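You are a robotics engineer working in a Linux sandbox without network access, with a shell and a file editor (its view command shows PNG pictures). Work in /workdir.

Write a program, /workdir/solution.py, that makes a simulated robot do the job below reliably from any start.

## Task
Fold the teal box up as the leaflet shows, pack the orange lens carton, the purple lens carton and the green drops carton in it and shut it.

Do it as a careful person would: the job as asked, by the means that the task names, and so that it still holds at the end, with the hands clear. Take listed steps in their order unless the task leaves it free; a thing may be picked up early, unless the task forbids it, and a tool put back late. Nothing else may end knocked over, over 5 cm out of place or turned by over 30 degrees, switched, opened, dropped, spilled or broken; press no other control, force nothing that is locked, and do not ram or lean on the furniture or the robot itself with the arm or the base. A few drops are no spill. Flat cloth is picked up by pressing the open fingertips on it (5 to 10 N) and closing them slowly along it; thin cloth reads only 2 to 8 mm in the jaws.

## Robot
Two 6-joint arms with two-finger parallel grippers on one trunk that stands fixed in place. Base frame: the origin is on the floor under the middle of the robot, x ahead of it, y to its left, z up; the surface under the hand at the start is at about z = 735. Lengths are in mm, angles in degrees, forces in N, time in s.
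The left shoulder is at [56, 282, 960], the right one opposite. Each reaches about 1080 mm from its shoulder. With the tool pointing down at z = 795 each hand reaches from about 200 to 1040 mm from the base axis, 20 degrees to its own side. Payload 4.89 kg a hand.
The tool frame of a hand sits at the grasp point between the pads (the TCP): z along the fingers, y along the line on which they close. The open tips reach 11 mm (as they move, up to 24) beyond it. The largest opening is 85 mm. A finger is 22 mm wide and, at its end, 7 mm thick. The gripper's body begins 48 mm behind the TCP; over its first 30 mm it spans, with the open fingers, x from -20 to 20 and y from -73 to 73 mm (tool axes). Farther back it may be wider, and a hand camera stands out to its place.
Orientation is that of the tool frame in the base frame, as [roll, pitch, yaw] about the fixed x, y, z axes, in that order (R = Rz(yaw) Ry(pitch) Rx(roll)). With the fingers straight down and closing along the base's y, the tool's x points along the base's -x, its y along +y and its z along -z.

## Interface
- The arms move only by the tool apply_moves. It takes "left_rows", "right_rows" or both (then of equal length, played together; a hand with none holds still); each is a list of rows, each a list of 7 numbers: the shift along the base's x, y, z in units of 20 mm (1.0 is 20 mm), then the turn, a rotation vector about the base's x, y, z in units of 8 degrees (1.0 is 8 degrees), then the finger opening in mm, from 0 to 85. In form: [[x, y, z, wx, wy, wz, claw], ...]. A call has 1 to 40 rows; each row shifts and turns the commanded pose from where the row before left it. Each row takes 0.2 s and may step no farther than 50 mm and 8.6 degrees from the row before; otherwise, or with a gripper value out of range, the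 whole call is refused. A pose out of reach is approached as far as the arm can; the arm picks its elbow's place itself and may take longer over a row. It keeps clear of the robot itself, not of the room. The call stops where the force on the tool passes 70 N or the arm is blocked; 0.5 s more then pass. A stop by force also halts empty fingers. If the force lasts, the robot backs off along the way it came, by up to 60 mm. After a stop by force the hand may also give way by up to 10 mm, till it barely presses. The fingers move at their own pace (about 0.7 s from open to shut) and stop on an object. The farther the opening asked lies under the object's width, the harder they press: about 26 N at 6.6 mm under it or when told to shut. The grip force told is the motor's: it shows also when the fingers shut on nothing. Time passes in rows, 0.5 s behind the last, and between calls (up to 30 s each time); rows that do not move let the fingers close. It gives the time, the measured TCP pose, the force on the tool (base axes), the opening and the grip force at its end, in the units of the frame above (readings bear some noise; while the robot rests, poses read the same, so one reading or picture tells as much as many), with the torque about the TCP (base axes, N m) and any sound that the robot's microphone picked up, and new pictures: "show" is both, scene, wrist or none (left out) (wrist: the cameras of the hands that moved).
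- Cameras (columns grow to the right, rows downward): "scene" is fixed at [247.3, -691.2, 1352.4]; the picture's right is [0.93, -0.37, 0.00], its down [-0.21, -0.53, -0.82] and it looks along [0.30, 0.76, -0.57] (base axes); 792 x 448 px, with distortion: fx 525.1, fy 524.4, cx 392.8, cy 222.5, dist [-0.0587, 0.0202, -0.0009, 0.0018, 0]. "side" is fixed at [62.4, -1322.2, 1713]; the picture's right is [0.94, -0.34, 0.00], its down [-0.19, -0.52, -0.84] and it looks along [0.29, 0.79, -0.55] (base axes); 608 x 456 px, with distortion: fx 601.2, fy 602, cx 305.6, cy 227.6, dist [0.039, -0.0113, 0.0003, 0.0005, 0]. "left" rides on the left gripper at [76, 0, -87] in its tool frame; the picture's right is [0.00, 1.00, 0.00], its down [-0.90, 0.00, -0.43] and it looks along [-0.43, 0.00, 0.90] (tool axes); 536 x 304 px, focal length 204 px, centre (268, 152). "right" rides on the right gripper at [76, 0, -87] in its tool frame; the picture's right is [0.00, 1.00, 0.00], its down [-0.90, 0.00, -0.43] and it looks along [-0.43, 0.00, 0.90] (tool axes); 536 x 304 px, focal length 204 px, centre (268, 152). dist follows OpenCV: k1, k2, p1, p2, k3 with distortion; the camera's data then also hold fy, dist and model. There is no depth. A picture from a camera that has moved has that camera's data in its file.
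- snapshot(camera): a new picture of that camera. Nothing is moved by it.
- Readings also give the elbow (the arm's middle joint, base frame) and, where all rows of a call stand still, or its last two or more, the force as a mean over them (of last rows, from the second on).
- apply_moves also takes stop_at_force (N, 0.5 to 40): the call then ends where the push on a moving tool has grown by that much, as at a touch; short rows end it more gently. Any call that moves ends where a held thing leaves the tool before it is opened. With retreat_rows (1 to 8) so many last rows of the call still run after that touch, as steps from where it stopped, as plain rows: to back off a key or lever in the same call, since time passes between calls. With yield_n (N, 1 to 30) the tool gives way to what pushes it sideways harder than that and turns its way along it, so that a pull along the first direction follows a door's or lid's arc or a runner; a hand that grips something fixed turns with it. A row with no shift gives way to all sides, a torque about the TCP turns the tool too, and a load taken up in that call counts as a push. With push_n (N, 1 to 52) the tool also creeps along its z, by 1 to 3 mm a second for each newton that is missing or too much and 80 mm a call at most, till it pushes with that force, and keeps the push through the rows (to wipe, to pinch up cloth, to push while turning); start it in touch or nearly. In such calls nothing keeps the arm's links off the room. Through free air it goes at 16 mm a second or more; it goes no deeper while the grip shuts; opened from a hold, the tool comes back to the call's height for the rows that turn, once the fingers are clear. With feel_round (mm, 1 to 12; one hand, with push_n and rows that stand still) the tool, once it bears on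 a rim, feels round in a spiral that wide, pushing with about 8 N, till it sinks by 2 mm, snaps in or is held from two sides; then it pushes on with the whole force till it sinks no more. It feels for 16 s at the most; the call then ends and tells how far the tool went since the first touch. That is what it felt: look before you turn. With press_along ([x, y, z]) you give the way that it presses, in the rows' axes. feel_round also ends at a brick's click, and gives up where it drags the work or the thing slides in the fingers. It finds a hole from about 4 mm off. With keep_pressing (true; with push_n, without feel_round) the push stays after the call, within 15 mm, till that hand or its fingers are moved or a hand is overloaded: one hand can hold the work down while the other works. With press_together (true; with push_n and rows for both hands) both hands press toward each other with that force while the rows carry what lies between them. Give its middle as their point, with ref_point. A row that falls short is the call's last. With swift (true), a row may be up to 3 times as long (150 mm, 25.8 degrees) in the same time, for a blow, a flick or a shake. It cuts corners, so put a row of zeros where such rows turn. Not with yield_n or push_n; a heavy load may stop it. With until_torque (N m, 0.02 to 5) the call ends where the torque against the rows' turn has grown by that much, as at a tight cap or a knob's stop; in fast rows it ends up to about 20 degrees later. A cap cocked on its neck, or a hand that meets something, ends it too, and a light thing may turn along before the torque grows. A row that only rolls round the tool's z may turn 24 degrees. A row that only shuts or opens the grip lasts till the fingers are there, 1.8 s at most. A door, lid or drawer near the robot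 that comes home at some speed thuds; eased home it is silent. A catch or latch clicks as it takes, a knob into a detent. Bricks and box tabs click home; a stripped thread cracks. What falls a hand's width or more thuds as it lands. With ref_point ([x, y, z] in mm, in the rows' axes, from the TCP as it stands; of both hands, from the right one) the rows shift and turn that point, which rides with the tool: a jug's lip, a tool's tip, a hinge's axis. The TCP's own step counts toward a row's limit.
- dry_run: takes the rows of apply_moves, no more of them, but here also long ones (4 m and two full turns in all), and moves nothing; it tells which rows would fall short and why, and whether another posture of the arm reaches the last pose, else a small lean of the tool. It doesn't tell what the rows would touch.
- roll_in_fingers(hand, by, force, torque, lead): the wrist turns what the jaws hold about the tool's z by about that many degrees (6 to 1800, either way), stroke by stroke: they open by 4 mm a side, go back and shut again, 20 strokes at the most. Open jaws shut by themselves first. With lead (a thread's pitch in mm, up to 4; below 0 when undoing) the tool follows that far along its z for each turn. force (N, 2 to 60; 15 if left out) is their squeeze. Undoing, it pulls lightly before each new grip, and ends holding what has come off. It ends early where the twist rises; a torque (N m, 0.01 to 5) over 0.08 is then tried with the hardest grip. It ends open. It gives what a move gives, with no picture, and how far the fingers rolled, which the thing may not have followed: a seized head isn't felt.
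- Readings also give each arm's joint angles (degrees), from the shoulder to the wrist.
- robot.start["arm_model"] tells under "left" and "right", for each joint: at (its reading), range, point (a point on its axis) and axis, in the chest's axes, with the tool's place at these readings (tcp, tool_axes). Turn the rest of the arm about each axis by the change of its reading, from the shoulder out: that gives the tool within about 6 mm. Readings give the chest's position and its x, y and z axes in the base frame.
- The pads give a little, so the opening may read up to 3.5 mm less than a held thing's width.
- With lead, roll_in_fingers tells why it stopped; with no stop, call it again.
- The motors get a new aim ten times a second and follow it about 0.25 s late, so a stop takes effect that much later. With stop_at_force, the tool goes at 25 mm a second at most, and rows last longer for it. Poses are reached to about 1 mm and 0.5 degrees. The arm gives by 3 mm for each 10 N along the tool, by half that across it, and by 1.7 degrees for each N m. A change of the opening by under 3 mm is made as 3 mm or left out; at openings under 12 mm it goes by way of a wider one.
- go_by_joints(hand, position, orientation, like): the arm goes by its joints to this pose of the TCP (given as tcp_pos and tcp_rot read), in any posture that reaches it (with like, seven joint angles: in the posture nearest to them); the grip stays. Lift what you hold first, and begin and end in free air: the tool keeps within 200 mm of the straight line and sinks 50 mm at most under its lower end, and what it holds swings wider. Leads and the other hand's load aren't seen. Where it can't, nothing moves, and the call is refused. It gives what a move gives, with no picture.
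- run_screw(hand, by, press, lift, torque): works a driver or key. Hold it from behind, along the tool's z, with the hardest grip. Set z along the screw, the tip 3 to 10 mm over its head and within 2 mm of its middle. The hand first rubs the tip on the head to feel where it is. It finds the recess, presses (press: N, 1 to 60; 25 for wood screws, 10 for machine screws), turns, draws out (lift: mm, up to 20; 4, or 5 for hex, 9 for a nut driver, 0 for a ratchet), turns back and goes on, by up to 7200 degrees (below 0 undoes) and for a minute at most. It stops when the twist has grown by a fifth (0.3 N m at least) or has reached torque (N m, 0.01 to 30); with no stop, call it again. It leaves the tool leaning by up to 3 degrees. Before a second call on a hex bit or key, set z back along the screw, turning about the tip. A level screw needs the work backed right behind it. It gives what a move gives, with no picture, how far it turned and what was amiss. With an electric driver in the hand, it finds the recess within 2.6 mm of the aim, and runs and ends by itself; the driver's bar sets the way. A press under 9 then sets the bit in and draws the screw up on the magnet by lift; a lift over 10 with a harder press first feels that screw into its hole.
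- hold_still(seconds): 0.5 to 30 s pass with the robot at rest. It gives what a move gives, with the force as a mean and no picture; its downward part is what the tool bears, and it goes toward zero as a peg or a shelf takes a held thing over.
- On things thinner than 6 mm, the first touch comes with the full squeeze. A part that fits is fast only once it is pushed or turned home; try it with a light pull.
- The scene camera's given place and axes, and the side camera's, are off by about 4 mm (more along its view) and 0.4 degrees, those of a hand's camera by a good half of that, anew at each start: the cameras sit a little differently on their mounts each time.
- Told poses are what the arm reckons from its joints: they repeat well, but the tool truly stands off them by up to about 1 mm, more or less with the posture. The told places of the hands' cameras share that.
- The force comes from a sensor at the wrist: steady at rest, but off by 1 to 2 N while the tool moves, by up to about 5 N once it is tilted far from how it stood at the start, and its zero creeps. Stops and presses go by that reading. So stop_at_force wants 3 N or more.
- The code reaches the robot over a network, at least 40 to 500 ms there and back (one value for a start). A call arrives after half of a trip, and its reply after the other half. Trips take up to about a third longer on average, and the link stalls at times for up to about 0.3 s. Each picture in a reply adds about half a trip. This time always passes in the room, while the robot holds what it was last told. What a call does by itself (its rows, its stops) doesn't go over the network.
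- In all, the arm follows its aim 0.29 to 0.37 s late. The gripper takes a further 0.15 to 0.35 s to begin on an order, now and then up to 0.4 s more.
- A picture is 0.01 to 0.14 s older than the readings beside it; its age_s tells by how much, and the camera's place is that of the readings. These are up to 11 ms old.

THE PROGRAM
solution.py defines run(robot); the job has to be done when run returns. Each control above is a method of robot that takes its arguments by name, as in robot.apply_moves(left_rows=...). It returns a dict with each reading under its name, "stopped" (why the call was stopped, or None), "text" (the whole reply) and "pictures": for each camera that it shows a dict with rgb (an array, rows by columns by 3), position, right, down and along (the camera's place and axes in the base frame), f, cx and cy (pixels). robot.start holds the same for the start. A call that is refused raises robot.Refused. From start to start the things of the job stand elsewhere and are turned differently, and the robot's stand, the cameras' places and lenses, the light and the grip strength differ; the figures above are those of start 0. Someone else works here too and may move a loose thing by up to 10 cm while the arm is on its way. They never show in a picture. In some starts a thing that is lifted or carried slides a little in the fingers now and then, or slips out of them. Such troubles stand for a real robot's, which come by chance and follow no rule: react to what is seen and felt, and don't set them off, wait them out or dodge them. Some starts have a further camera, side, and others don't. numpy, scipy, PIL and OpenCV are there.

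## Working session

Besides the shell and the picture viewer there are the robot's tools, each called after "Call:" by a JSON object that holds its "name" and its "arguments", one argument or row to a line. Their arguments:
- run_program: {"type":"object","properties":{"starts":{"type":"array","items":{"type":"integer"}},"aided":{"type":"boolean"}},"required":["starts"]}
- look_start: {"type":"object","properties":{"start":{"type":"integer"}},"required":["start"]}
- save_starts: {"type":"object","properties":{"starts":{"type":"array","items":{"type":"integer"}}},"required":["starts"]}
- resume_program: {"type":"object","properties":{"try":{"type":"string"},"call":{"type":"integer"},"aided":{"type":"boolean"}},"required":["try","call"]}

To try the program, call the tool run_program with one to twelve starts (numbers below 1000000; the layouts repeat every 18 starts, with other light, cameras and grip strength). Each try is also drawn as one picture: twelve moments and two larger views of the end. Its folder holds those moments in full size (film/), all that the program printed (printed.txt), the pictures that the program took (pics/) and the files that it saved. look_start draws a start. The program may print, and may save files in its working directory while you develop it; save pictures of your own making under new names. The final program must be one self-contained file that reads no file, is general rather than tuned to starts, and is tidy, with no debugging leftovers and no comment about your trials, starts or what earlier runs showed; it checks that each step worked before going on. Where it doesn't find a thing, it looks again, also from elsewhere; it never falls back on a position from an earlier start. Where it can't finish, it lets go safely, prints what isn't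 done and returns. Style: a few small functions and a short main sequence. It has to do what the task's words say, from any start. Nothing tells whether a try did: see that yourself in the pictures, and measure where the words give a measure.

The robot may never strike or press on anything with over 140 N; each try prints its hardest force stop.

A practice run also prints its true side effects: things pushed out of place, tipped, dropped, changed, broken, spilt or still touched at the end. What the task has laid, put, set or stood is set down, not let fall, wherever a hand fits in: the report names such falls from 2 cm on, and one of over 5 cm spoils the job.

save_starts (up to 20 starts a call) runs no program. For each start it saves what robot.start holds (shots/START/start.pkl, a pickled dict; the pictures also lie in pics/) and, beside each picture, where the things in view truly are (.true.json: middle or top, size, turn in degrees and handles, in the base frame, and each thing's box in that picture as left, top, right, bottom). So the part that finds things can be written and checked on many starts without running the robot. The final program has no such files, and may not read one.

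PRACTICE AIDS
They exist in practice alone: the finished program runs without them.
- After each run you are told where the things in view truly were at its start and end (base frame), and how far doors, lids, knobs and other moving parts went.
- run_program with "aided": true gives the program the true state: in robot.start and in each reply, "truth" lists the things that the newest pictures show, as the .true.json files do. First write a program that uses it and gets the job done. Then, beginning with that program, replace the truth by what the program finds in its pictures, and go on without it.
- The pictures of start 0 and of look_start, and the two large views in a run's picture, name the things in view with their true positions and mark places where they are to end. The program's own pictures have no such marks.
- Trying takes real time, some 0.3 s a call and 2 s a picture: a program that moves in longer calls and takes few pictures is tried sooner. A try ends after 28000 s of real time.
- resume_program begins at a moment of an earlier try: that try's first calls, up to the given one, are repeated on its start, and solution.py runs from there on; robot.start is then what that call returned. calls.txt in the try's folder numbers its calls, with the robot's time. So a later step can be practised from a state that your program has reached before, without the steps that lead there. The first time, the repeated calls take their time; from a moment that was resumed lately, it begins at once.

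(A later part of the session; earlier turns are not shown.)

```bash
cd /workdir; cat src/a_model.py src/b_vision.py
```

```text
"""Fold the teal mailer box, pack the three cartons in it and shut it.

Box frame: the origin lies on the table under the middle of the box's floor, v points to the lid
and u across. The "front" hand works on the side of the front wall, the "back" hand on the side
of the lid. Folded card springs back, so each panel is folded well past its place and held there,
while the other hand pins the box to the table.
"""
import re
from collections import namedtuple
from contextlib import suppress

import cv2
import numpy as np
from scipy.optimize import least_squares, minimize
from scipy.spatial.transform import Rotation

TABLE = 735.0
U, V, Z = np.eye(3)
BASE = np.zeros(3)                       # the base frame, at the table's height, as a thing's pose
ARM_BASE = {"left": np.array([60.0, 420.0]), "right": np.array([60.0, -420.0])}
CAMERA = np.array([76.0, 0.0, -87.0])    # a hand's camera in its tool frame
HALF = 1.3                               # half the card's thickness
WALL = 53.5                              # a wall's height from hinge to hinge
GRIP_HEIGHT = 4                          # the fingertips over a gripped carton's underside
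TEAL = 175                               # hues are in degrees
MARGIN = 30                              # pixels added round a picture
CELL = 5                                 # the grid on which the table is mapped
CELLS = np.mgrid[150:1150:CELL, -750:800:CELL, TABLE:TABLE + 1][..., 0].transpose(1, 2, 0)
Pose = namedtuple("Pose", "place axes opening")
# A carton is set down at its "entry" (u, v, turn), where the hand fits in, then slid to u = "slot".
Carton = namedtuple("Carton", "name hue chroma size entry slot")
CARTONS = [Carton("green drops carton", 130, 0.075, (84, 36, 18), (0, 53, 0), 0),
           Carton("orange lens carton", 24, 0.35, (92, 44, 19), (12, -16, 90), 42),
           Carton("purple lens carton", 268, 0.1, (92, 44, 19), (-17, -16, 90), -17)]


class Failed(Exception):
    """A step that could not be done."""


class OutOfReach(Failed):
    """An arm fell short of where it was sent."""


# ---------------------------------------------------------------- geometry

def cos(degrees):
    return np.cos(np.radians(degrees))


def sin(degrees):
    return np.sin(np.radians(degrees))


def at(u, v, z=0.0):
    return np.array([u, v, z], float)


def turn(axis, degrees):
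    return cv2.Rodrigues(np.radians(degrees) * np.asarray(axis, float))[0]


def wrap(degrees, period=360):
    return (degrees + period / 2) % period - period / 2


def placed(points, pose):
    """Points of a thing in the base frame; its pose is x, y and turn."""
    return points @ turn(Z, pose[2]).T + [pose[0], pose[1], TABLE]


def relative(pose, frame):
    """A thing's pose in the frame of another."""
    return np.r_[(at(*pose[:2]) - at(*frame[:2])) @ turn(Z, frame[2])[:, :2], wrap(pose[2] - frame[2])]


def close_to(pose, other, distance, degrees):
    offset = relative(pose, other)
    return np.hypot(*offset[:2]) < distance and abs(offset[2]) < degrees


def tool(fingers, camera):
    """Tool axes with the fingers along one direction and the camera toward another."""
    x = camera - fingers * (camera @ fingers)
    x = x / np.linalg.norm(x)
    return np.c_[x, np.cross(fingers, x), fingers]


def lean(side, degrees, camera):
    """Tool axes with the fingers down and the hand leaning toward a side."""
    return tool(-sin(degrees) * side - cos(degrees) * Z, camera)


def finger_length(opening):
    return 24 - 57.15 + np.sqrt(57.15 ** 2 - (opening / 2 - 5.6) ** 2)


def tips(frame, point, axes, opening=0, side=0 * U):
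    """The pose that brings the fingertips' middle, or the pad on one side, to a point of a thing."""
    offset = at(0, np.sign(axes[:, 1] @ side) * opening / 2, finger_length(opening))
    return Pose(placed(point - axes @ offset, frame), turn(Z, frame[2]) @ axes, opening)


def eye(frame, point, camera, tilt=0):
    """The pose that brings the hand's camera to a point, on that side of the hand."""
    axes = lean(-camera, tilt, camera)
    return Pose(placed(point - axes @ CAMERA, frame), turn(Z, frame[2]) @ axes, 85)


def spaced(start, poses, step):
    """A path through these poses, one pose for each row of a move."""
    path = []
    for pose in poses:
        shift, spin = pose.place - start.place, Rotation.from_matrix(pose.axes @ start.axes.T).as_rotvec(degrees=True)
        count = int(np.ceil(max(np.linalg.norm(shift) / step, np.linalg.norm(spin) / 8, 1)))
        path += [Pose(start.place + shift * k / count, turn(spin, k / count) @ start.axes, pose.opening)
                 for k in range(1, count + 1)]
        start = pose
    return path


def block(carton, margin=0):
    """A carton's corners in its own frame, the lower four first."""
    corners = np.array([(x, y, z) for z in (0, 2) for x, y in ((-1, -1), (1, -1), (1, 1), (-1, 1))])
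    return corners * (np.array(carton.size) / 2 + [margin, margin, 0])


def make_panels():
    """The blank as it lies flat. Each panel: parent, a point of its hinge, way out, outline."""
    def strip(*corners):
        return list(corners) + [(-u, v) for u, v in corners[::-1]]

    panels = {"floor": (None, (0, 0), U, strip((76.5, -82), (76.5, 81))),
              "front": ("floor", (0, -82), -V, strip((77, -82), (77, -135.5))),
              "top": ("front", (0, -135.5), -V, strip((73.5, -135.5), (73.5, -142))),
              "inner": ("top", (0, -142), -V, strip((73.5, -142), (70.5, -192.3), (59, -192.3), (59, -195.3),
                                                    (25, -195.3), (25, -192.3))),
              "back": ("floor", (0, 81), V, strip((77, 81), (77, 134.5))),
              "lid": ("back", (0, 134.5), V, strip((72.3, 134.5), (72.3, 288))),
              "flap": ("lid", (0, 288), V, strip((67, 288), (55, 332)))}
    side = [(76.5, -79.3), (129, -79.3), (129, 79.3), (76.5, 79.3)]
    ear = [(79.5, 79.3), (127, 79.3), (127, 118), (117.5, 138), (79.5, 138)]
    wing = [(72.3, 141), (84, 146), (104, 166), (116.5, 190), (116.5, 263), (72.3, 280)]
    for s in (1, -1):
        panels["side", s] = ("floor", (76.5 * s, 0), s * U, [(s * u, v) for u, v in side])
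        panels["wing", s] = ("lid", (72.3 * s, 0), s * U, [(s * u, v) for u, v in wing])
        for e in (1, -1):
            panels["ear", s, e] = (("side", s), (0, 79.3 * e), e * V, [(s * u, e * v) for u, v in ear])
    return {name: (parent, at(*hinge, HALF), out, np.array([at(*p, HALF) for p in outline]))
            for name, (parent, hinge, out, outline) in panels.items()}


PANELS = make_panels()
SPRUNG = {"front": 52, "top": 35, "inner": 70}    # the front wall, rolled over and let go
LOCKED = dict.fromkeys([*SPRUNG, ("side", 1), ("side", -1)], 90)


def folded(angles):
    """Each panel's turn and shift from flat, for these hinge angles."""
    moves = {None: (np.eye(3), np.zeros(3))}
    for name, (parent, hinge, out, _) in PANELS.items():
        fold = turn(np.cross(out, Z), angles.get(name, 0))
        rotation, shift = moves[parent]
        moves[name] = (rotation @ fold, rotation @ (hinge - fold @ hinge) + shift)
    return moves


def outlines(angles, pose):
    """Each panel's corners in the base frame."""
    moves = folded(angles)
    return {name: placed(PANELS[name][3] @ moves[name][0].T + moves[name][1], pose) for name in PANELS}


def rim(corners, spacing):
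    """Points along a closed outline, clear of its corners, with the outline's direction at each."""
    points, directions = [], []
    for a, b in zip(corners, np.roll(corners, -1, 0)):
        length = np.linalg.norm(b - a)
        for t in np.arange(4, length - 3, spacing):
            points.append(a + (b - a) * t / length)
            directions.append((b - a) / length)
    return np.array(points), np.array(directions)


# ---------------------------------------------------------------- seeing

class View:
    """A hand camera's picture, balanced so that the table is white."""

    def __init__(self, picture, mount):
        rgb = picture["rgb"].astype(np.float32)
        pixels = rgb[::3, ::3].reshape(-1, 3)
        pixels = pixels[np.ptp(pixels, axis=1) < 0.3 * pixels.max(1)]
        light, level = pixels.sum(1), np.percentile(pixels.sum(1), 85)
        self.rgb = rgb / np.median(pixels[(light > 0.75 * level) & (light <= level)], 0)
        smooth = cv2.GaussianBlur(self.rgb, (0, 0), 0.7)
        self.hue, strength, light = cv2.split(cv2.cvtColor(smooth, cv2.COLOR_RGB2HSV))
        self.chroma = strength * light
        self.teal = (abs(wrap(self.hue - TEAL)) < 20) & (strength > 0.33) & (self.chroma > 0.07)
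        self.dark = (light < 0.4) & ~self.teal
        self.evidence = np.where(self.teal, 1, np.where(self.dark, 0, -1)).astype(np.float32)
        self.place = np.array(picture["position"], float)
        self.axes = np.array([picture["right"], picture["down"], picture["along"]], float)
        self.f, self.centre = picture["f"], np.array([picture["cx"], picture["cy"]]) - 0.5
        self.mount = mount    # how the camera truly sits: a shift in mm and a turn in mrad

    def project(self, points, mount=None):
        mount = self.mount if mount is None else mount
        local = (points - self.place) @ self.axes.T
        local = local + mount[:3] + np.cross(mount[3:] / 1000, local)
        return self.f * local[..., :2] / np.maximum(local[..., 2:], 10) + self.centre

    def ground(self, pixels, z):
        rays = np.c_[(pixels - self.centre) / self.f, np.ones(len(pixels))] @ self.axes
        return self.place + rays * (z - self.place[2]) / np.minimum(rays[:, 2:], -0.05)

    def cover(self, polygons):
        mask = np.zeros(self.teal.shape, np.uint8)
        for corners in polygons:
            cv2.fillPoly(mask, [np.rint(16 * self.project(corners)).astype(np.int32)], 1, shift=4)
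        return mask


def sample(image, pixels, outside=0.0):
    pixels = pixels.astype(np.float32)
    return cv2.remap(image.astype(np.float32), pixels[..., 0], pixels[..., 1], cv2.INTER_LINEAR,
                     borderMode=cv2.BORDER_CONSTANT, borderValue=outside)


def silhouette(view, angles, pose):
    """Points of the box's expected outline in a view: panel, flat place, pixel, outward normal."""
    moves, mask = folded(angles), view.cover(outlines(angles, pose).values())
    viewer = turn(Z, -pose[2]) @ (view.place - [pose[0], pose[1], TABLE])
    for name in PANELS:
        rotation, shift = moves[name]
        flat, along = rim(PANELS[name][3], 5)
        flat[:, 2] += HALF * np.sign((rotation.T @ (viewer - shift))[2] - HALF)
        pixels, ahead = (view.project(placed(p @ rotation.T + shift, pose)) for p in (flat, flat + along))
        normals = (ahead - pixels)[:, ::-1] * [1, -1]
        normals /= np.linalg.norm(normals, axis=1, keepdims=True) + 1e-9
        for way in (normals, -normals):
            probes = pixels[:, None] + way[:, None] * np.array([3, 5.5, -2.5, -5])[:, None]
            covered = sample(mask, probes, 0.5)
            keep = (covered[:, :2].max(1) < 0.1) & (covered[:, 2:].min(1) > 0.9)
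            if keep.any():
                yield name, flat[keep], pixels[keep], way[keep]


def find_edges(view, pixels, normals, reach):
    """How far along each normal teal turns into table (nan where it doesn't), and which are unhidden."""
    steps = np.arange(-reach - 4, reach + 4.1, 0.5)
    probes = pixels[:, None] + normals[:, None] * steps[:, None]
    teal = sample(np.maximum(view.rgb[..., 1] - view.rgb[..., 0], 0), probes)
    dark = sample(view.dark, probes, 1.0)
    offsets = np.full(len(pixels), np.nan)
    for i, line in enumerate(teal):
        k = 8 + np.argmax(np.convolve(line, [-1] * 8 + [0] + [1] * 8, "valid"))
        inner, outer = line[k - 8:k - 4].mean(), line[k + 5:k + 9].mean()
        if inner > 0.08 and outer < 0.35 * inner and dark[i, k + 4:k + 9].max() < 0.5:
            offsets[i] = steps[k - 4] - 0.25 + 0.5 * np.clip((line[k - 4:k + 5] - outer) / (inner - outer), 0, 1).sum()
    return offsets, dark[:, abs(steps) <= 4].max(1) < 0.5


def fit_box(views, angles, pose, free=(), calibrate=False):
    """Fit the pose, the free hinges and perhaps the camera's mount to the teal outline.

    Returns the pose, the angles, the mount and the share of the outline that is where it should be."""
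    start = np.r_[pose, [angles[name] for name in free], views[0].mount, 0.0]
    spread = np.r_[100, 100, 50, [30] * len(free), np.repeat([0.8, 1.5], 3) * (1 if calibrate else 1e-4), 0.5]

    def unpack(x):
        return x[:3], {**angles, **dict(zip(free, x[3:-7]))}, x[-7:-1]

    def misses(x, matches):
        now, bent, mount = unpack(x)
        moves = folded(bent)
        return np.concatenate([[0.0]] + [
            ((view.project(placed(flat @ moves[name][0].T + moves[name][1], now), mount) - seen) * way).sum(1) + x[-1]
            for view, name, flat, seen, way in matches])

    x = start
    for reach in (12, 7, 3, 3):
        matches, expected = [], 0
        for view in views:
            for name, flat, pixels, way in silhouette(view, unpack(x)[1], x[:3]):
                offsets, unhidden = find_edges(view, pixels, way, reach)
                ok = np.isfinite(offsets)
                matches.append((view, name, flat[ok], (pixels + way * offsets[:, None])[ok], way[ok]))
                expected += (unhidden | ok).sum()
        x = start + spread * least_squares(
            lambda d: np.r_[misses(start + spread * d, matches), 0.5 * d], (x - start) / spread,
            loss="cauchy", f_scale=reach / 5, x_scale="jac", max_nfev=12).x
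    return (*unpack(x), (abs(misses(x, matches)) < 1.2).sum() / max(expected, 40))


def search_box(views, angles):
    """The box's pose and the quality of its fit, wherever it lies in these views."""
    shape = outlines(angles, (0, 0, 0)).values()
    points = np.concatenate([c.mean(0) + (c - c.mean(0)) * share for c in shape for share in (0.4, 0.9)])
    maps = [cv2.GaussianBlur(view.evidence, (0, 0), 3) for view in views]
    places = np.mgrid[200:1000:14, -500:600:14, 0:1].reshape(3, -1).T.astype(float)
    places = places[sum(sample(m, v.project(places + TABLE * Z)[None])[0] for v, m in zip(views, maps)) > 0]
    if not len(places):
        return None, 0.0
    guesses = []
    for yaw in range(-180, 180, 5):
        trial = places[:, None] + points @ turn(Z, yaw).T
        score = sum(sample(m, v.project(trial)).sum(1) for v, m in zip(views, maps))
        guesses.append((score.max(), (*places[score.argmax(), :2], yaw)))
    peaks = [guess for k, guess in enumerate(guesses) if guess == max(guesses[(k + j) % 72] for j in range(-4, 5))]
    fits = [fit_box(views, angles, guess) for _, guess in sorted(peaks)[-3:]]
    pose, _, _, quality = max(fits, key=lambda fit: fit[3])
    return pose, quality


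def likeliest(view, shapes, pose):
    """Of several sets of hinge angles, the one with which the box best covers the teal in a view."""
    return max(shapes, key=lambda angles: (view.cover(outlines(angles, pose).values()) * view.evidence).sum())


def find_carton(view, carton, bottom=0.0):
    """A carton's pose in a view, and how well its coloured faces and its label match there, from 0 to 1."""
    shown = np.clip(view.chroma / carton.chroma - 0.5, 0, 1) * (abs(wrap(view.hue - carton.hue)) < 22)
    shown = np.pad(cv2.morphologyEx(shown.astype(np.float32), cv2.MORPH_CLOSE, np.ones((3, 3))), MARGIN)
    unhidden = np.pad(~view.dark, MARGIN) | (shown > 0.5)
    corners = block(carton) + bottom * Z
    label = corners[4:] * [1, 0.3, 1] - 0.27 * carton.size[1] * V

    def match(pose, window):
        drawn = np.zeros(4 * np.array(shown[window].shape), np.uint8)
        for points, value in ((corners, 255), (label, 0)):
            pixels = 4 * (view.project(placed(points, pose)) + MARGIN + 0.5 - [window[1].start, window[0].start]) - 0.5
            cv2.fillConvexPoly(drawn, cv2.convexHull(np.rint(16 * pixels).astype(np.int32)), value, shift=4)
        drawn = cv2.resize(drawn, shown[window].shape[::-1], interpolation=cv2.INTER_AREA) / 255
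        visible = (drawn * unhidden[window]).sum()
        return 2 * (drawn * shown[window]).sum() / (visible + shown[window].sum()), visible / (drawn.sum() + 1)

    _, blobs, stats, _ = cv2.connectedComponentsWithStats(cv2.dilate(np.uint8(shown > 0.5), np.ones((9, 9))))
    best = None, 0.0
    for blob in 1 + np.argsort(-stats[1:, cv2.CC_STAT_AREA])[:3]:
        left, top, width, height, area = stats[blob]
        if 400 < area < 40000:
            window = np.s_[max(0, top - 30):top + height + 30, max(0, left - 30):left + width + 30]
            pixels = np.argwhere((blobs == blob) & (shown > 0.5))[:, ::-1] - MARGIN
            middle, (a, b), yaw = cv2.minAreaRect(np.float32(view.ground(pixels, TABLE + corners[4, 2])[:, :2]))
            for flip in (0, 180):
                pose = np.array([*middle, yaw + 90 * (a < b) + flip])
                for size in (6, 2):
                    pose = minimize(lambda x: -match(x, window)[0], pose, method="Nelder-Mead", options=dict(
                        initial_simplex=pose + size * np.eye(4, 3), xatol=0.2, fatol=0.001)).x
                best = max(best, (pose, np.prod(match(pose, window))), key=lambda found: found[1])
    return best
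```

```bash
cd /workdir; cat src/c_place.py src/d_rig.py src/e_find.py
```

```text
# ---------------------------------------------------------------- making room

def room_map(views, things):
    """For each cell of the table, the distance to anything but these things: a rim, a wall, the leaflet."""
    plain = np.zeros(CELLS.shape[:2], bool)
    cluttered = plain.copy()
    for view in views:
        fingers = view.dark.astype(np.uint8)
        fingers[:int(view.centre[1]) + 20] = 0
        hidden = cv2.dilate(fingers, np.ones((23, 23), np.uint8)) > 0
        own = cv2.dilate(view.cover(things), np.ones((17, 17), np.uint8)) > 0
        shade = np.log(cv2.GaussianBlur(view.rgb, (0, 0), 1.0) + 0.1)
        contrast = cv2.morphologyEx(shade, cv2.MORPH_GRADIENT, np.ones((5, 5), np.uint8)).max(2)
        pixels = view.project(CELLS)
        plain |= sample(~hidden, pixels) > 0.9
        cluttered |= sample(((contrast > 0.2) | view.dark | view.teal) & ~own & ~hidden, pixels) > 0.3
    free = np.pad(plain & ~cluttered, 1).astype(np.uint8)
    _, labels, stats, _ = cv2.connectedComponentsWithStats(cv2.morphologyEx(free, cv2.MORPH_OPEN, np.ones((25, 25))))
    table = labels == 1 + stats[1:, cv2.CC_STAT_AREA].argmax()
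    return CELL * cv2.distanceTransform(table.astype(np.uint8), cv2.DIST_L2, 5)[1:-1, 1:-1]


def room_at(room, points):
    return sample(room, (points[..., 1::-1] - CELLS[0, 0, 1::-1]) / CELL)


def strain(name, points):
    """By how much these points lie outside the comfortable reach of an arm."""
    distance = np.linalg.norm(points[..., :2] - ARM_BASE[name], axis=-1)
    across = -np.sign(ARM_BASE[name][1]) * points[..., 1]
    return np.maximum(0, np.maximum(330 - distance, distance - 850)) + 2 * np.maximum(0, across - 200)


def roles(yaw):
    """The names of the front hand and the back hand."""
    return ("right", "left") if cos(yaw) > 0 else ("left", "right")


def choose_workplace(room, box):
    """Where to fold: square to the robot, with room all round and within reach of both arms."""
    yaw = 0 if cos(box[2]) > 0 else 180
    front, back = roles(yaw)
    places = np.mgrid[350:850:10, -200:300:10, TABLE:TABLE + 1].reshape(3, -1).T[:, None]
    ahead = turn(Z, yaw) @ V
    needed = np.array([u * U + v * ahead for u in range(-150, 201, 25) for v in range(-240, 381, 20)])
    cost = np.maximum(0, 30 - room_at(room, places + needed)).reshape(len(places), 15, -1).max(2).sum(1)
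    for name, works in ((front, [(-120, 0), (120, 0), (0, -230), (0, 215)]), (back, [(-110, 230), (110, 230), (0, 340)])):
        cost += 2 * strain(name, places + [u * U + v * ahead for u, v in works]).sum(1)
    cost += 0.05 * np.linalg.norm(places[:, 0, :2] - (at(480, 0) - 30 * ahead)[:2], axis=1)
    return np.array([*places[cost.argmin(), 0, :2], yaw])


def trail(start, end):
    """The table's cells that the flat box covers on its way between two poses, or that the hands need there."""
    mask = np.zeros(CELLS.shape[:2], np.uint8)
    shapes = [placed(np.array([at(-165, -250), at(165, -250), at(165, 385), at(-165, 385)]), end)]
    for share in np.linspace(0, 1, 12):
        shapes += outlines({}, start + share * np.r_[end[:2] - start[:2], wrap(end[2] - start[2])]).values()
    for corners in shapes:
        cv2.fillPoly(mask, [np.rint((corners[:, 1::-1] - CELLS[0, 0, 1::-1]) / CELL).astype(np.int32)], 1)
    return CELL * cv2.distanceTransform(1 - mask, cv2.DIST_L2, 5)


def choose_parking(room, clear, name, carton, others, workplace):
    """A free place for a carton, off the box's trail and within reach of that arm."""
    cost = 3 * np.maximum(0, 90 - room) + np.maximum(0, 110 - clear) + 5 * np.maximum(0, 60 - clear)
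    cost = cost + 3 * strain(name, CELLS) + 0.15 * np.linalg.norm(CELLS[..., :2] - carton[:2], axis=-1)
    cost += 0.1 * np.linalg.norm(CELLS[..., :2] - workplace[:2], axis=-1)
    for other in others:
        cost += 5 * np.maximum(0, 120 - np.linalg.norm(CELLS[..., :2] - other[:2], axis=-1))
    return np.r_[CELLS.reshape(-1, 3)[cost.argmin(), :2], 90]


# ---------------------------------------------------------------- moving

class Hand:
    """One arm: where it was last sent, what it reads and what it sees."""

    def __init__(self, rig, name):
        self.rig, self.name, self.mount, self.pressing = rig, name, np.zeros(6), False
        self.aim = Pose(None, None, min(85, round(float(self.read("opening")))))
        self.sync()

    def read(self, key):
        return np.array(self.rig.reply[f"{self.name}_{key}"], float)

    def sync(self):
        """Take the measured pose as the one that the next rows start from."""
        axes = Rotation.from_euler("xyz", self.read("tcp_rot"), degrees=True).as_matrix()
        self.aim = Pose(self.read("tcp_pos"), axes, self.aim.opening)

    def shifted(self, shift, opening=None):
        return Pose(self.aim.place + shift, self.aim.axes, self.aim.opening if opening is None else opening)

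    def rows(self, path):
        rows = []
        for pose in path:
            spin = Rotation.from_matrix(pose.axes @ self.aim.axes.T).as_rotvec(degrees=True)
            rows.append([*(pose.place - self.aim.place) / 20, *spin / 8, pose.opening])
            self.aim = pose
        return np.array(rows).tolist()

    def move(self, poses, **options):
        return self.rig.move({self: poses}, **options)

    def touch(self, pose, force, step):
        """Move toward a pose until something is felt. Returns how far short of it that was."""
        self.move([pose], step=step, stop_at_force=force)
        return np.linalg.norm(self.read("tcp_pos") - pose.place)

    def grip(self, opening):
        self.move([self.shifted(0, opening)] * 4)
        return float(self.read("opening"))

    def press(self, force, along=-Z, seconds=1.2):
        """Press on, and keep pressing until this hand is moved again."""
        self.move([self.aim] * round(5 * seconds), push_n=force, press_along=along.tolist(), keep_pressing=True)
        self.pressing = True

    def lift_off(self):
        if self.pressing:
            self.pressing = False
            self.move([self.shifted(30 * Z)] * 2, step=15)
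            self.sync()

    def travel(self, pose, clearance=45):
        """Go to a pose through free air, over the box, with the camera passing on the robot's side."""
        self.lift_off()
        self.sync()
        stops = [pose]
        if self.aim.axes[:, 0] @ pose.axes[:, 0] < 0.1:
            stops.insert(0, Pose((self.aim.place + pose.place) / 2, tool(-Z, -U), pose.opening))
        path = [self.aim] + spaced(self.aim, stops, 40)
        path = [p._replace(place=np.r_[p.place[:2], max(p.place[2], self.rig.height(p.place) + clearance + 20)])
                for p in path]
        try:
            self.move(path + [pose] * 3, step=48)
        except OutOfReach:
            self.move([pose] * 3)
        self.sync()

    def rest(self):
        self.travel(tips(BASE, at(440, 1.25 * ARM_BASE[self.name][1], 260), tool(-Z, -U), 85))

    def look(self, pose=None):
        if pose is not None:
            self.travel(pose)
        return View(self.rig.robot.snapshot(camera=self.name)["pictures"][self.name], self.mount)


class Rig:
    """The robot's two hands, and what is known of the box, the cartons and the table."""

    def __init__(self, robot):
        self.robot, self.reply = robot, robot.start
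        self.hands = {name: Hand(self, name) for name in ARM_BASE}
        self.box = self.workplace = self.room = self.front = self.back = self.near = None
        self.angles = {}
        self.cartons = dict.fromkeys(CARTONS)    # those not packed yet, with their poses

    def tips(self, *arguments):
        return tips(self.box, *arguments)

    def height(self, place):
        """How high the things on the table stand round a place."""
        if self.box is None:
            return TABLE + 60
        points = np.concatenate([rim(corners, 20)[0] for corners in outlines(self.angles, self.box).values()])
        distance = np.linalg.norm(points[:, :2] - place[:2], axis=1)
        return max(TABLE + 20, (points[:, 2] - 1.5 * np.maximum(0, distance - 80)).max())

    def wait(self, seconds):
        self.reply = self.robot.hold_still(seconds=seconds)

    def move(self, poses, step=40, **options):
        """Send hands through their lists of poses. Returns False if a touch ended the move."""
        paths = {hand: spaced(hand.aim, wanted, step) for hand, wanted in poses.items()}
        count = max(map(len, paths.values()))
        paths = {hand: path + path[-1:] * (count - len(path)) for hand, path in paths.items()}
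        for first in range(0, count, 40):
            rows = {f"{hand.name}_rows": hand.rows(path[first:first + 40]) for hand, path in paths.items()}
            self.reply = self.robot.apply_moves(**rows, **options)
            why = self.reply["stopped"]
            if not why and "out of reach" not in self.reply["text"]:
                continue
            for hand in paths:
                hand.sync()
            if not why:
                raise OutOfReach("it is out of reach")
            if "held thing left" in why:
                done = min(count - 1, first + int(re.search(r"row (\d+)", why).group(1)))
                return self.move({hand: path[done:] for hand, path in paths.items()}, step, **options)
            if "as much as was asked" in why:
                return False
            raise Failed(why)
        return True

    def withdraw(self):
        """Let go of whatever is held or pressed, and take both hands away."""
        for hand in sorted(self.hands.values(), key=lambda hand: hand.pressing):
            with suppress(Failed):
                hand.lift_off()
                hand.sync()
                if hand.read("opening") > 15 and hand.read("grasp_force") > 10:
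                    hand.touch(hand.shifted((TABLE + 20 - hand.aim.place[2]) * Z), 4, 10)
                if hand.aim.place[2] < TABLE + 200:
                    hand.grip(min(85, round(float(hand.read("opening"))) + 6))
                    hand.move([hand.shifted(-60 * hand.aim.axes[:, 2])], step=15)
            with suppress(Failed):
                hand.rest()


# ---------------------------------------------------------------- finding and arranging things

def survey(rig):
    """Look the table over from high up with both hands, for the box and the cartons."""
    views = []
    for hand in rig.hands.values():
        hand.lift_off()
    rig.move({hand: [hand.shifted(max(0, TABLE + 365 - hand.aim.place[2]) * Z)] for hand in rig.hands.values()})
    for x, y, tilt in ((380, 0.6, 10), (600, 0.6, 0), (480, 1.0, 10), (700, 0.4, 10)):
        rig.move({hand: [eye(BASE, at(x, y * ARM_BASE[name][1], 450), -U, tilt)] * 3
                  for name, hand in rig.hands.items()})
        views += [hand.look() for hand in rig.hands.values()]
        if len(views) > 2 and recognise(rig, views):
            return views
    raise Failed("the box and the cartons were not all found")


def recognise(rig, views):
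    """Update the poses of the box and the cartons from these views. Returns whether all were found."""
    box, quality = None, 0
    if rig.box is not None:
        box, _, _, quality = fit_box(views, rig.angles, rig.box)
    if quality < 0.5:
        box, quality = search_box(views, rig.angles)
    if quality < 0.4:
        return False
    rig.box = box
    for carton in rig.cartons:
        pose, match = max((find_carton(view, carton) for view in views), key=lambda found: found[1])
        if match < 0.65:
            return False
        rig.cartons[carton] = pose
    return True


def locate(rig, hand, v, *hinges):
    """Look at the box from above one end and update its pose, and perhaps some hinges' angles."""
    view, angles = hand.look(eye(rig.box, at(0, v, 250), np.sign(v) * V)), {**dict.fromkeys(hinges, 0), **rig.angles}
    if hinges:
        angles = likeliest(view, [{**angles, hinges[0]: angle} for angle in range(0, 121, 10)], rig.box)
    box, angles, _, quality = fit_box([view], angles, rig.box, hinges)
    if quality < 0.5:
        raise Failed("the box was not where it had been seen")
    rig.box, rig.angles = box, angles


def tell_state(rig, hand, side, distance, states):
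    """Look at the box from one side, and take the likeliest of these sets of hinge angles."""
    view = hand.look(eye(rig.box, distance * side + 250 * Z, side))
    rig.angles = likeliest(view, [{**rig.angles, **state} for state in states], rig.box)


def calibrate(rig, hand, other):
    """Find how a hand's camera truly sits, from three views of the flat box."""
    other.rest()
    views = [hand.look(eye(rig.box, point + 250 * Z, camera)) for point, camera in
             ((270 * V, V), (30 * V + 110 * rig.near, rig.near), (-180 * V, -V))]
    box, _, mount, quality = fit_box(views, rig.angles, rig.box, calibrate=True)
    if quality < 0.7:
        raise Failed("the box was not where it had been seen")
    rig.box, hand.mount = box, mount


def drag(rig):
    """Slide the flat box to the workplace, caged between two finger pads in opposite notches of its outline."""
    def pad(hand, pose, side, slack, z):
        point, out = (at(82.5, -147), at(0.71, -0.71)) if hand is rig.front else (at(-103, 149), at(-0.92, 0.38))
        point, out = point * [side, 1, 1], out * [side, 1, 1]
        camera = np.cross(out, Z) * np.sign(np.cross(out, Z) @ rig.near)
        return tips(pose, point + slack * out + z * Z, lean(out, 5, camera), 54, out)

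    start, way = rig.box, np.r_[rig.workplace[:2] - rig.box[:2], wrap(rig.workplace[2] - rig.box[2])]
    hands, paths = (rig.front, rig.back), {}
    side = min((1, -1), key=lambda side: sum(strain(hand.name, pad(hand, pose, side, 0, 0).place)
                                             for pose in (start, start + way) for hand in hands))
    shares = np.r_[0, 0, np.linspace(0, 1, 2 + int(np.linalg.norm(way * [1, 1, 3]) / 8)), 1, 1]
    for hand in hands:
        hand.rest()
    for hand in hands:
        hand.travel(pad(hand, start, side, 14, 12))
        z = hand.touch(pad(hand, start, side, 14, -5), 3, 2) - 5.5
        hand.move([pad(hand, start, side, 0, z)], step=4)
        paths[hand] = [pad(hand, start + share * way, side, 0, z) for share in shares]
    rig.move(paths)
    rig.box = start + way
    rig.move({hand: [pad(hand, rig.box, side, 8, z) for z in (2, 2, 40)] for hand in hands})


def pick(rig, carton, goal):
    """Take a carton by its long sides with a hand that also reaches the goal, and return that hand."""
    for _ in range(5):
        pose, width = rig.cartons[carton], carton.size[1]
        hand, idle = sorted((rig.front, rig.back), key=lambda hand: strain(hand.name, np.array([pose, goal])).sum())
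        bottom, axes = 2 * HALF * in_tray(rig, pose), tool(-Z, -np.sign(cos(pose[2])) * U)
        idle.rest()
        seen, match = find_carton(hand.look(tips(pose, at(0, 0, 110), axes, 85)), carton, bottom)
        if match < 0.55:
            survey(rig)
            continue
        rig.cartons[carton] = seen = np.r_[seen[:2], pose[2] + wrap(seen[2] - pose[2], 180)]
        if not close_to(seen, pose, 25, 25):
            continue
        opening = width + (8 if bottom else 18)
        hand.move([tips(seen, at(0, 0, 65 if bottom else 35), axes, opening)] * 3)
        if hand.touch(tips(seen, at(0, 0, bottom + GRIP_HEIGHT), axes, width)._replace(opening=opening), 5, 10) < 4:
            if abs(hand.grip(width - 4) - width) < 4 and hand.read("grasp_force") > 5:
                return hand
            hand.grip(opening)
    raise Failed(f"the {carton.name} could not be gripped")


def carry(rig, hand, carton, goal, bottom=0.0):
    """Carry the held carton, low over whatever is on the way, and set it down."""
    width, top = carton.size[1], 75 if bottom else 35
    axes = tool(-Z, -np.sign(cos(goal[2] + 10 * np.sign(ARM_BASE[hand.name][1]))) * U)
    hand.travel(tips(goal, at(0, 0, top), axes, width - 4), clearance=18)
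    held, match = find_carton(hand.look(), carton, top - GRIP_HEIGHT)
    if hand.read("grasp_force") < 5:
        raise Failed(f"the {carton.name} slipped")
    slid = relative(held, goal)[0] if match > 0.55 else 0
    hand.move([tips(goal, at(-slid, 0, top), axes, width - 4)])
    hand.touch(tips(goal, at(-slid, 0, bottom + GRIP_HEIGHT - 1), axes, width - 4), 4, 5)
    hand.grip(width + 5)
    hand.move([hand.shifted(70 * Z)], step=15)
    rig.cartons[carton] = goal


def in_tray(rig, pose):
    return bool((abs(relative(pose, rig.box)[:2]) < 75).all())


def arrange(rig):
    """Move the cartons out of the way and the box, while it is flat, to the workplace."""
    for _ in range(8):
        if any(angle > 20 for angle in rig.angles.values()):
            rig.workplace = rig.box
        clear = trail(rig.box, rig.workplace)
        blocking = [carton for carton, pose in rig.cartons.items()
                    if room_at(clear, placed(block(carton), pose)[None]).min() < 20]
        if not blocking and close_to(rig.box, rig.workplace, 15, 4):
            return
        for carton in blocking:
            pose = rig.cartons[carton]
            name = min((rig.front, rig.back), key=lambda hand: strain(hand.name, pose)).name
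            others = [other for key, other in rig.cartons.items() if key != carton]
            goal = choose_parking(rig.room, clear, name, pose, others, rig.workplace)
            carry(rig, pick(rig, carton, goal), carton, goal)
        if not blocking:
            drag(rig)
        survey(rig)
    raise Failed("there is no room to fold the box")


def make_room(rig):
    """Find everything, choose where to fold and lay the box there."""
    views = survey(rig)
    things = [placed(block(carton, 12)[4:], pose) for carton, pose in rig.cartons.items()]
    rig.room = room_map(views, things + list(outlines(rig.angles, rig.box).values()))
    rig.workplace = choose_workplace(rig.room, rig.box)
    rig.front, rig.back = (rig.hands[name] for name in roles(rig.workplace[2]))
    rig.near = -np.sign(cos(rig.workplace[2])) * U
    arrange(rig)
    calibrate(rig, rig.back, rig.front)
    calibrate(rig, rig.front, rig.back)
```

```bash
cd /workdir; cat src/f_fold.py
```

```text
# ---------------------------------------------------------------- folding

def pin(rig, hand, point, axes, force):
    """Set shut fingertips down on a point of the box and hold it down on the table."""
    hand.travel(rig.tips(at(*point[:2], 70), axes))
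    if not 2 < hand.touch(rig.tips(point - 6 * Z, axes), 5, 10) < 14:
        raise Failed("the box was not felt where it had been seen")
    hand.press(force)


def secure(rig, holder, point, axes, force, v, *hinges):
    """Pin the box with one hand, then find it afresh with the other from over v."""
    if not close_to(rig.box, rig.workplace, 40, 10):
        arrange(rig)
    worker, expected = rig.back if holder is rig.front else rig.front, rig.box
    worker.travel(eye(rig.box, at(0, v, 250), np.sign(v) * V))
    pin(rig, holder, point, axes, force)
    locate(rig, worker, v, *hinges)
    if not close_to(rig.box, expected, 10, 4):
        raise Failed("the box has moved")


def check(rig, hand, v, least, *hinges):
    locate(rig, hand, v, *hinges)
    angle = sum(rig.angles[hinge] for hinge in hinges)
    if angle < least:
        raise Failed(f"it sprang back to {angle:.0f} degrees")


def lift_edge(rig, hand, name, along, length, camera, beyond):
    """Push a pad against a panel's edge so that it grips, and raise the panel by it.

    The pad then goes on through further places, given as radius and angle about the hinge."""
    _, hinge, out, _ = PANELS[name]
    axes = lean(out, 5, camera)

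    def pad(radius, angle, z):
        return rig.tips(hinge + along + radius * (cos(angle) * out + sin(angle) * Z) + (z - HALF) * Z, axes, 50, out)

    hand.travel(pad(length + 8, 0, 6))
    z = hand.touch(pad(length + 8, 0, -5), 3, 1) - 5.8
    hand.move([pad(length - 4, 0, z)], step=4)
    if rig.angles.get(name, 0) < 8:
        hand.move([pad(length - 4, angle, z) for angle in np.r_[0, 0, 0, 0:19:3.5]],
                  push_n=11, press_along=(turn(Z, rig.box[2]) @ -out).tolist())
        if np.linalg.norm(hand.read("tcp_pos") - hand.aim.place) > 8:
            raise Failed("the finger slipped over the edge")
    hand.move([pad(length - 5, angle, z) for angle in np.linspace(22, 82, 12)] + [pad(*to, z) for to in beyond], step=6)


def fold_over(rig, hand, name, along, length, camera, top, force=None):
    """Lift a flat panel and hold it down far past upright, so that it springs back to its place."""
    _, hinge, out, _ = PANELS[name]
    radius, tilted, heading = length - 12, lean(camera, 20, camera), turn(Z, rig.box[2])

    def corner(angle):
        point = radius * (cos(angle) * out + sin(angle) * Z) + HALF * (sin(angle) * out - cos(angle) * Z)
        return rig.tips(hinge + along + point - 11 * tilted[:, 0] + 10 * camera, tilted, 14, out)

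    lift_edge(rig, hand, name, along, length, camera, [(radius + 4, 91), (radius + 1, 97)])
    hand.move([corner(100)] * 4 + [corner(a) for a in np.linspace(100, top, 9)], step=8)
    if force:
        hand.press(force, heading @ (cos(top) * Z - sin(top) * out), 8)
        hand.pressing = False
        hand.sync()
    else:
        rig.wait(6)
    hand.move([corner(a) for a in np.linspace(top, 100, 5)], step=20)
    hand.move([hand.shifted(heading @ (12 * out + z * Z)) for z in (8, 70)], step=20)


def fold_side(rig, s):
    secure(rig, rig.back, at(-30 * s, 0, 2.6), lean(V, 40, rig.near), 40, -180)
    fold_over(rig, rig.front, ("side", s), -15 * V, 52.5, -V, 137, force=11)
    check(rig, rig.front, -180, 80, ("side", s))


def swing_ear(rig, hand, s, e):
    """Grip an ear from above, swing it far into the box and back to square."""
    def grip(angle, opening, z=24, outward=0):
        way = at(-s * sin(angle), e * cos(angle))
        return rig.tips(at(s * (76.5 + outward), e * 79.3, z) + 44 * way, tool(-Z, -s * rig.near[0] * way), opening)

    for start in (0, 40, 80):
        hand.travel(grip(start, 36, 65, 4))
        if hand.touch(grip(start, 36, 24, 4), 5, 10) < 4:
            hand.move([grip(start, 0, 24, 2)] * 2 + [grip(start, 0)] * 3)
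            if 1.5 < hand.read("opening") < 6:
                break
        hand.move([grip(start, 20, 24)] * 3 + [grip(start, 20, 70)])
    else:
        raise Failed("the ear was not found")
    hand.move([grip(a, 0) for a in np.linspace(start, 151, 22)])
    rig.wait(5)
    hand.move([grip(a, 0) for a in np.linspace(151, 90, 9)])
    held = hand.read("opening") > 1.5
    hand.move([grip(90, 20)] * 3 + [grip(90, 20, 80)])
    if not held:
        raise Failed("the ear slipped")
    rig.angles["ear", s, e] = 89


def fold_ears(rig, e):
    if e < 0:
        secure(rig, rig.back, at(0, 110, 2.6), lean(V, 40, rig.near), 20, -180)
    else:
        secure(rig, rig.front, at(0, -78.7, 56), lean(-V, 30, rig.near), 25, 270)
    for s in (1, -1):
        if ("ear", s, e) not in rig.angles:
            swing_ear(rig, rig.front if e < 0 else rig.back, s, e)


def lift_front(rig):
    """Crease the front wall's inner half, so that a finger gets under it."""
    secure(rig, rig.back, at(0, 50, 2.6), lean(V, 45, rig.near), 38, -180)
    lift_edge(rig, rig.front, "inner", 3 * V, 53.3, rig.near, [(60, 78), (85, 50)])
    check(rig, rig.front, -210, 22, "inner", "front")


def roll_front(rig):
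    """Raise the front wall, roll its inner half over the ears, and hold the two loosely together."""
    def pad(v, z, degrees=20, opening=49, side=V):
        return rig.tips(at(0, v, z) + 20 * rig.near, lean(-V, degrees, rig.near), opening, side)

    def tuck(angle):
        v, degrees = -75.5 + 38 * cos(angle) + HALF * sin(angle), 20 - angle / 3
        return pad(v, 56 - 38 * sin(angle) + HALF * cos(angle), degrees, (v + 83.8) / cos(degrees))

    def squeeze(*openings):
        hand.move([pad(-83.3, 7.5, 0, opening, -V) if opening else pad(-78.7, 7.5, 0, 0)
                   for opening in openings for _ in range(4)])
        return hand.read("opening")

    hand = rig.front
    if rig.angles["front"] > 35:
        hand.travel(pad(-135, 35, 20, 85, -V))
        hand.move([pad(-83.5, 40, 20, 85, -V)], step=8)
    else:
        hand.travel(pad(-210, 12, opening=20))
        hand.move([pad(-91 - 85 * cos(a), 85 * sin(a) - 2, opening=np.clip(a, 20, 49)) for a in (10, *range(10, 91, 5))]
                  + [pad(-82 + a / 14 + 38 * sin(a) - 10 * cos(a), 54.8 + 38 * cos(a) + 2 * sin(a))
                     for a in range(40, 81, 10)], step=7)
    hand.move([tuck(0)] * 4 + [tuck(a) for a in range(5, 61, 5)], step=4)
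    hand.move([pad(-83.3, z, 0, 28, -V) for z in (20, 5, 7)], step=3)
    caught = 7 < squeeze(22, 17, 13, 0) < 13
    squeeze(14, 14, 10)
    return caught


def lock_front(rig):
    """While one hand holds the front wall rolled over, the other presses its tabs into the floor."""
    holder, presser = rig.front, rig.back
    axes, top = lean(cos(25) * V - sin(25) * rig.near, 50, rig.near), at(0, -77, 56) - 50 * rig.near
    if not presser.pressing:
        secure(rig, presser, at(0, 50, 2.6), lean(V, 45, rig.near), 38, -210, "inner", "front")
    try:
        if roll_front(rig):
            presser.lift_off()
            presser.move([rig.tips(top + at(0, 100, 25), axes), rig.tips(top + 20 * Z, axes)], step=20)
            presser.touch(rig.tips(top - 6 * Z, axes), 5, 10)
            presser.press(45)
    finally:
        holder.move([holder.shifted(0, 14)] * 8 + [holder.shifted(0, 24)] * 3 + [holder.shifted(70 * Z, 24)], step=20)
        presser.travel(rig.tips(at(0, 130, 130), axes))
        tell_state(rig, holder, -V, 180, (LOCKED, SPRUNG, {}))
    if rig.angles["top"] < 90:
        raise Failed("its tabs did not catch")


def seat_tabs(rig):
    rig.back.rest()
    locate(rig, rig.front, -180)
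    pin(rig, rig.front, at(0, -76, 56), tool(-Z, rig.near), 45)
    rig.front.lift_off()


def fold_wing(rig, s):
    secure(rig, rig.front, at(-30 * s, 215, 2.6), lean(-V, 40, rig.near), 40, 350)
    fold_over(rig, rig.back, ("wing", s), 230 * V, 44.2, V, 163)
    check(rig, rig.back, 350, 87, ("wing", s))


def fold_flap(rig):
    """The flap is only half folded: its spring against the front wall is what keeps the lid shut."""
    secure(rig, rig.front, at(0, 180, 2.6), lean(-V, 40, rig.near), 40, 370)
    fold_over(rig, rig.back, "flap", 0 * U, 44, rig.near, 101)
    check(rig, rig.back, 370, 45, "flap")


def raise_back(rig):
    """Take the lid by a wing and raise the back wall with it."""
    def grip(angle, opening, away=0):
        axes = turn(U, angle) @ lean(V, 50, -V)
        return rig.tips(at(72.3, 81, HALF) + turn(U, angle) @ at(0, 140, 20) - away * axes[:, 2], axes, opening)

    hand, start = rig.back, rig.angles.get("back", 0)
    secure(rig, rig.front, at(-10, -20, 2.6), lean(-V, 20, -V), 25, 350)
    hand.travel(grip(start, 36, 110))
    hand.move([grip(start, 36)], step=15)
    if not 1.5 < hand.grip(0) < 6:
        raise Failed("the wing was not found")
    hand.move([grip(a, 0) for a in np.linspace(start, 88, 21)])
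    rig.wait(5)
    hand.move([grip(a, 0) for a in np.linspace(88, 40, 7)])
    hand.move([grip(40, 30)] * 3 + [grip(40, 30, 90)])
    rig.angles["back"] = 40
    hand.rest()
    check(rig, rig.front, -130, 28, "back")


# ---------------------------------------------------------------- packing and shutting

def packed(rig, carton):
    """Look into the box: does the carton lie flat in its place?"""
    pose, match = find_carton(rig.front.look(eye(rig.box, at(0, -30, 230), -V, 12)), carton, 2 * HALF)
    if match < 0.55:
        return False
    u, v, yaw = relative(pose, rig.box)
    return abs(u - carton.slot) < 5 and abs(v - carton.entry[1]) < 5 and abs(wrap(yaw - carton.entry[2], 180)) < 6


def pack(rig, carton):
    u, v, yaw = carton.entry
    rig.back.rest()
    locate(rig, rig.front, -130)
    goal = np.r_[placed(at(u, v), rig.box)[:2], rig.box[2] + yaw]
    hand = pick(rig, carton, goal)
    carry(rig, hand, carton, goal, 2 * HALF)
    if carton.slot != u:
        start, end = (x - carton.size[1] / 2 - 11 for x in (u - 8, carton.slot))
        hand.travel(rig.tips(at(start, v, 40), tool(-Z, -V)))
        hand.move([rig.tips(at(x, v, z), tool(-Z, -V)) for x, z in ((start, 10), (end, 10), (end - 4, 10), (end - 4, 70))],
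                  step=6)
    rig.back.rest()
    if not packed(rig, carton):
        raise Failed("it does not lie in its place")
    del rig.cartons[carton]


def shut(rig):
    """Push the lid over from behind, tuck its flap in with the other hand and press it home."""
    front, back, slanted = rig.front, rig.back, lean(-V, 50, rig.near)

    def on_lid(wall, lid, degrees, radius, opening=0):
        along, outward = at(0, cos(wall + lid), sin(wall + lid)), at(0, sin(wall + lid), -cos(wall + lid))
        axes = lean(V, degrees, rig.near)
        across = axes[:, 1] * np.sign(axes[:, 1] @ V)
        point = at(0, 81 + WALL * cos(wall), HALF + WALL * sin(wall)) + radius * along
        return rig.tips(point + (HALF + 2 * abs(across @ outward)) * outward + 2 * across, axes, opening, -V)

    def lowered(gap):
        return on_lid(90, 90 - gap, 27 + 0.4 * gap, 72.5, 85)

    def on_flap(gap, flap, radius=30, clear=0):
        along, outward = at(0, -cos(flap - gap), -sin(flap - gap)), at(0, -sin(flap - gap), cos(flap - gap))
        point = at(0, 81 - 153.5 * cos(gap), 54.8 + 153.5 * sin(gap)) + radius * along
        return rig.tips(point + (HALF + clear + 4 * abs(slanted[:, 1] @ outward)) * outward, slanted)

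    locate(rig, front, -130)
    pin(rig, front, at(0, -77, 56), slanted, 25)
    back.travel(rig.tips(at(0, 320, 65), lean(V, 60, rig.near)))
    back.move([on_lid(wall, 0, 60, 130) for wall in (22, *range(24, 91, 6))], step=20)
    back.move([on_lid(90, 62 * t, 60 - 33 * t, 130 - 64 * t) for t in np.linspace(0, 1, 16)], step=20)
    back.move([on_lid(90, 62, 27, 66, opening) for opening in (*np.linspace(13, 85, 12), 85, 85)])
    back.move([on_lid(90, 62, 38, 66, 85), lowered(28)], step=4)
    front.lift_off()
    front.move([rig.tips(at(0, v, z), slanted) for v, z in ((-125, 72), (-125, 95))], step=15)
    back.move([lowered(gap) for gap in (26, 24, 22, 21)])
    front.move([on_flap(21, 59, 30, 10)] + [on_flap(21, flap) for flap in np.linspace(55, 115, 13)], step=10)
    gaps = np.linspace(20, 11, 7)
    rig.move({back: [lowered(gap) for gap in gaps], front: [on_flap(gap, 97 + gap * 0.85, 9 + gap) for gap in gaps]})
    front.move([front.shifted(turn(Z, rig.box[2]) @ at(0, -40, 15))], step=8)
    back.move([lowered(gap) for gap in np.linspace(10, -1, 8)])
    home = back.read("tcp_pos")[2] < back.aim.place[2] + 3.5
    back.move([back.shifted(z * Z) for z in (20, 100)], step=20)
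    back.rest()
    tell_state(rig, front, rig.near, 150, [{"back": a, "lid": a, "flap": a} for a in (90, 86, 80, 70, 60, 52)])
    if not home or rig.angles["lid"] < 90:
        raise Failed("it is still ajar")


def stand_clear(rig):
    for name, hand in rig.hands.items():
        hand.travel(tips(BASE, at(580, 0.7 * ARM_BASE[name][1], 320), tool(-Z, -U), 85))


# ---------------------------------------------------------------- the job

STEPS = [("make room for the box", make_room),
         ("fold up one side", fold_side, 1), ("fold up the other side", fold_side, -1),
         ("fold in the front ears", fold_ears, -1),
         ("lift the front wall", lift_front), ("roll the front wall over and lock it", lock_front),
         ("press the tabs right home", seat_tabs),
         ("fold in the back ears", fold_ears, 1),
         ("fold one wing of the lid", fold_wing, 1), ("fold the other wing of the lid", fold_wing, -1),
         ("fold the lid's flap", fold_flap), ("raise the back wall", raise_back),
         *[(f"pack the {carton.name}", pack, carton) for carton in CARTONS],
         ("shut the lid", shut), ("take the hands away", stand_clear)]


def attempt(rig, what, step, *arguments):
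    """Do a step; if it goes wrong, let go, look at everything afresh and try again."""
    for number in range(5):
        try:
            if number:
                survey(rig)
            step(rig, *arguments)
            return True
        except (Failed, rig.robot.Refused) as trouble:
            print(f"Could not {what}: {trouble}")
            rig.withdraw()
    return False


def run(robot):
    rig = Rig(robot)
    for number, step in enumerate(STEPS):
        if not attempt(rig, *step):
            print("Not done:", ", ".join(what for what, *_ in STEPS[number:]))
            return
    print("The box is folded, packed and shut.")
```

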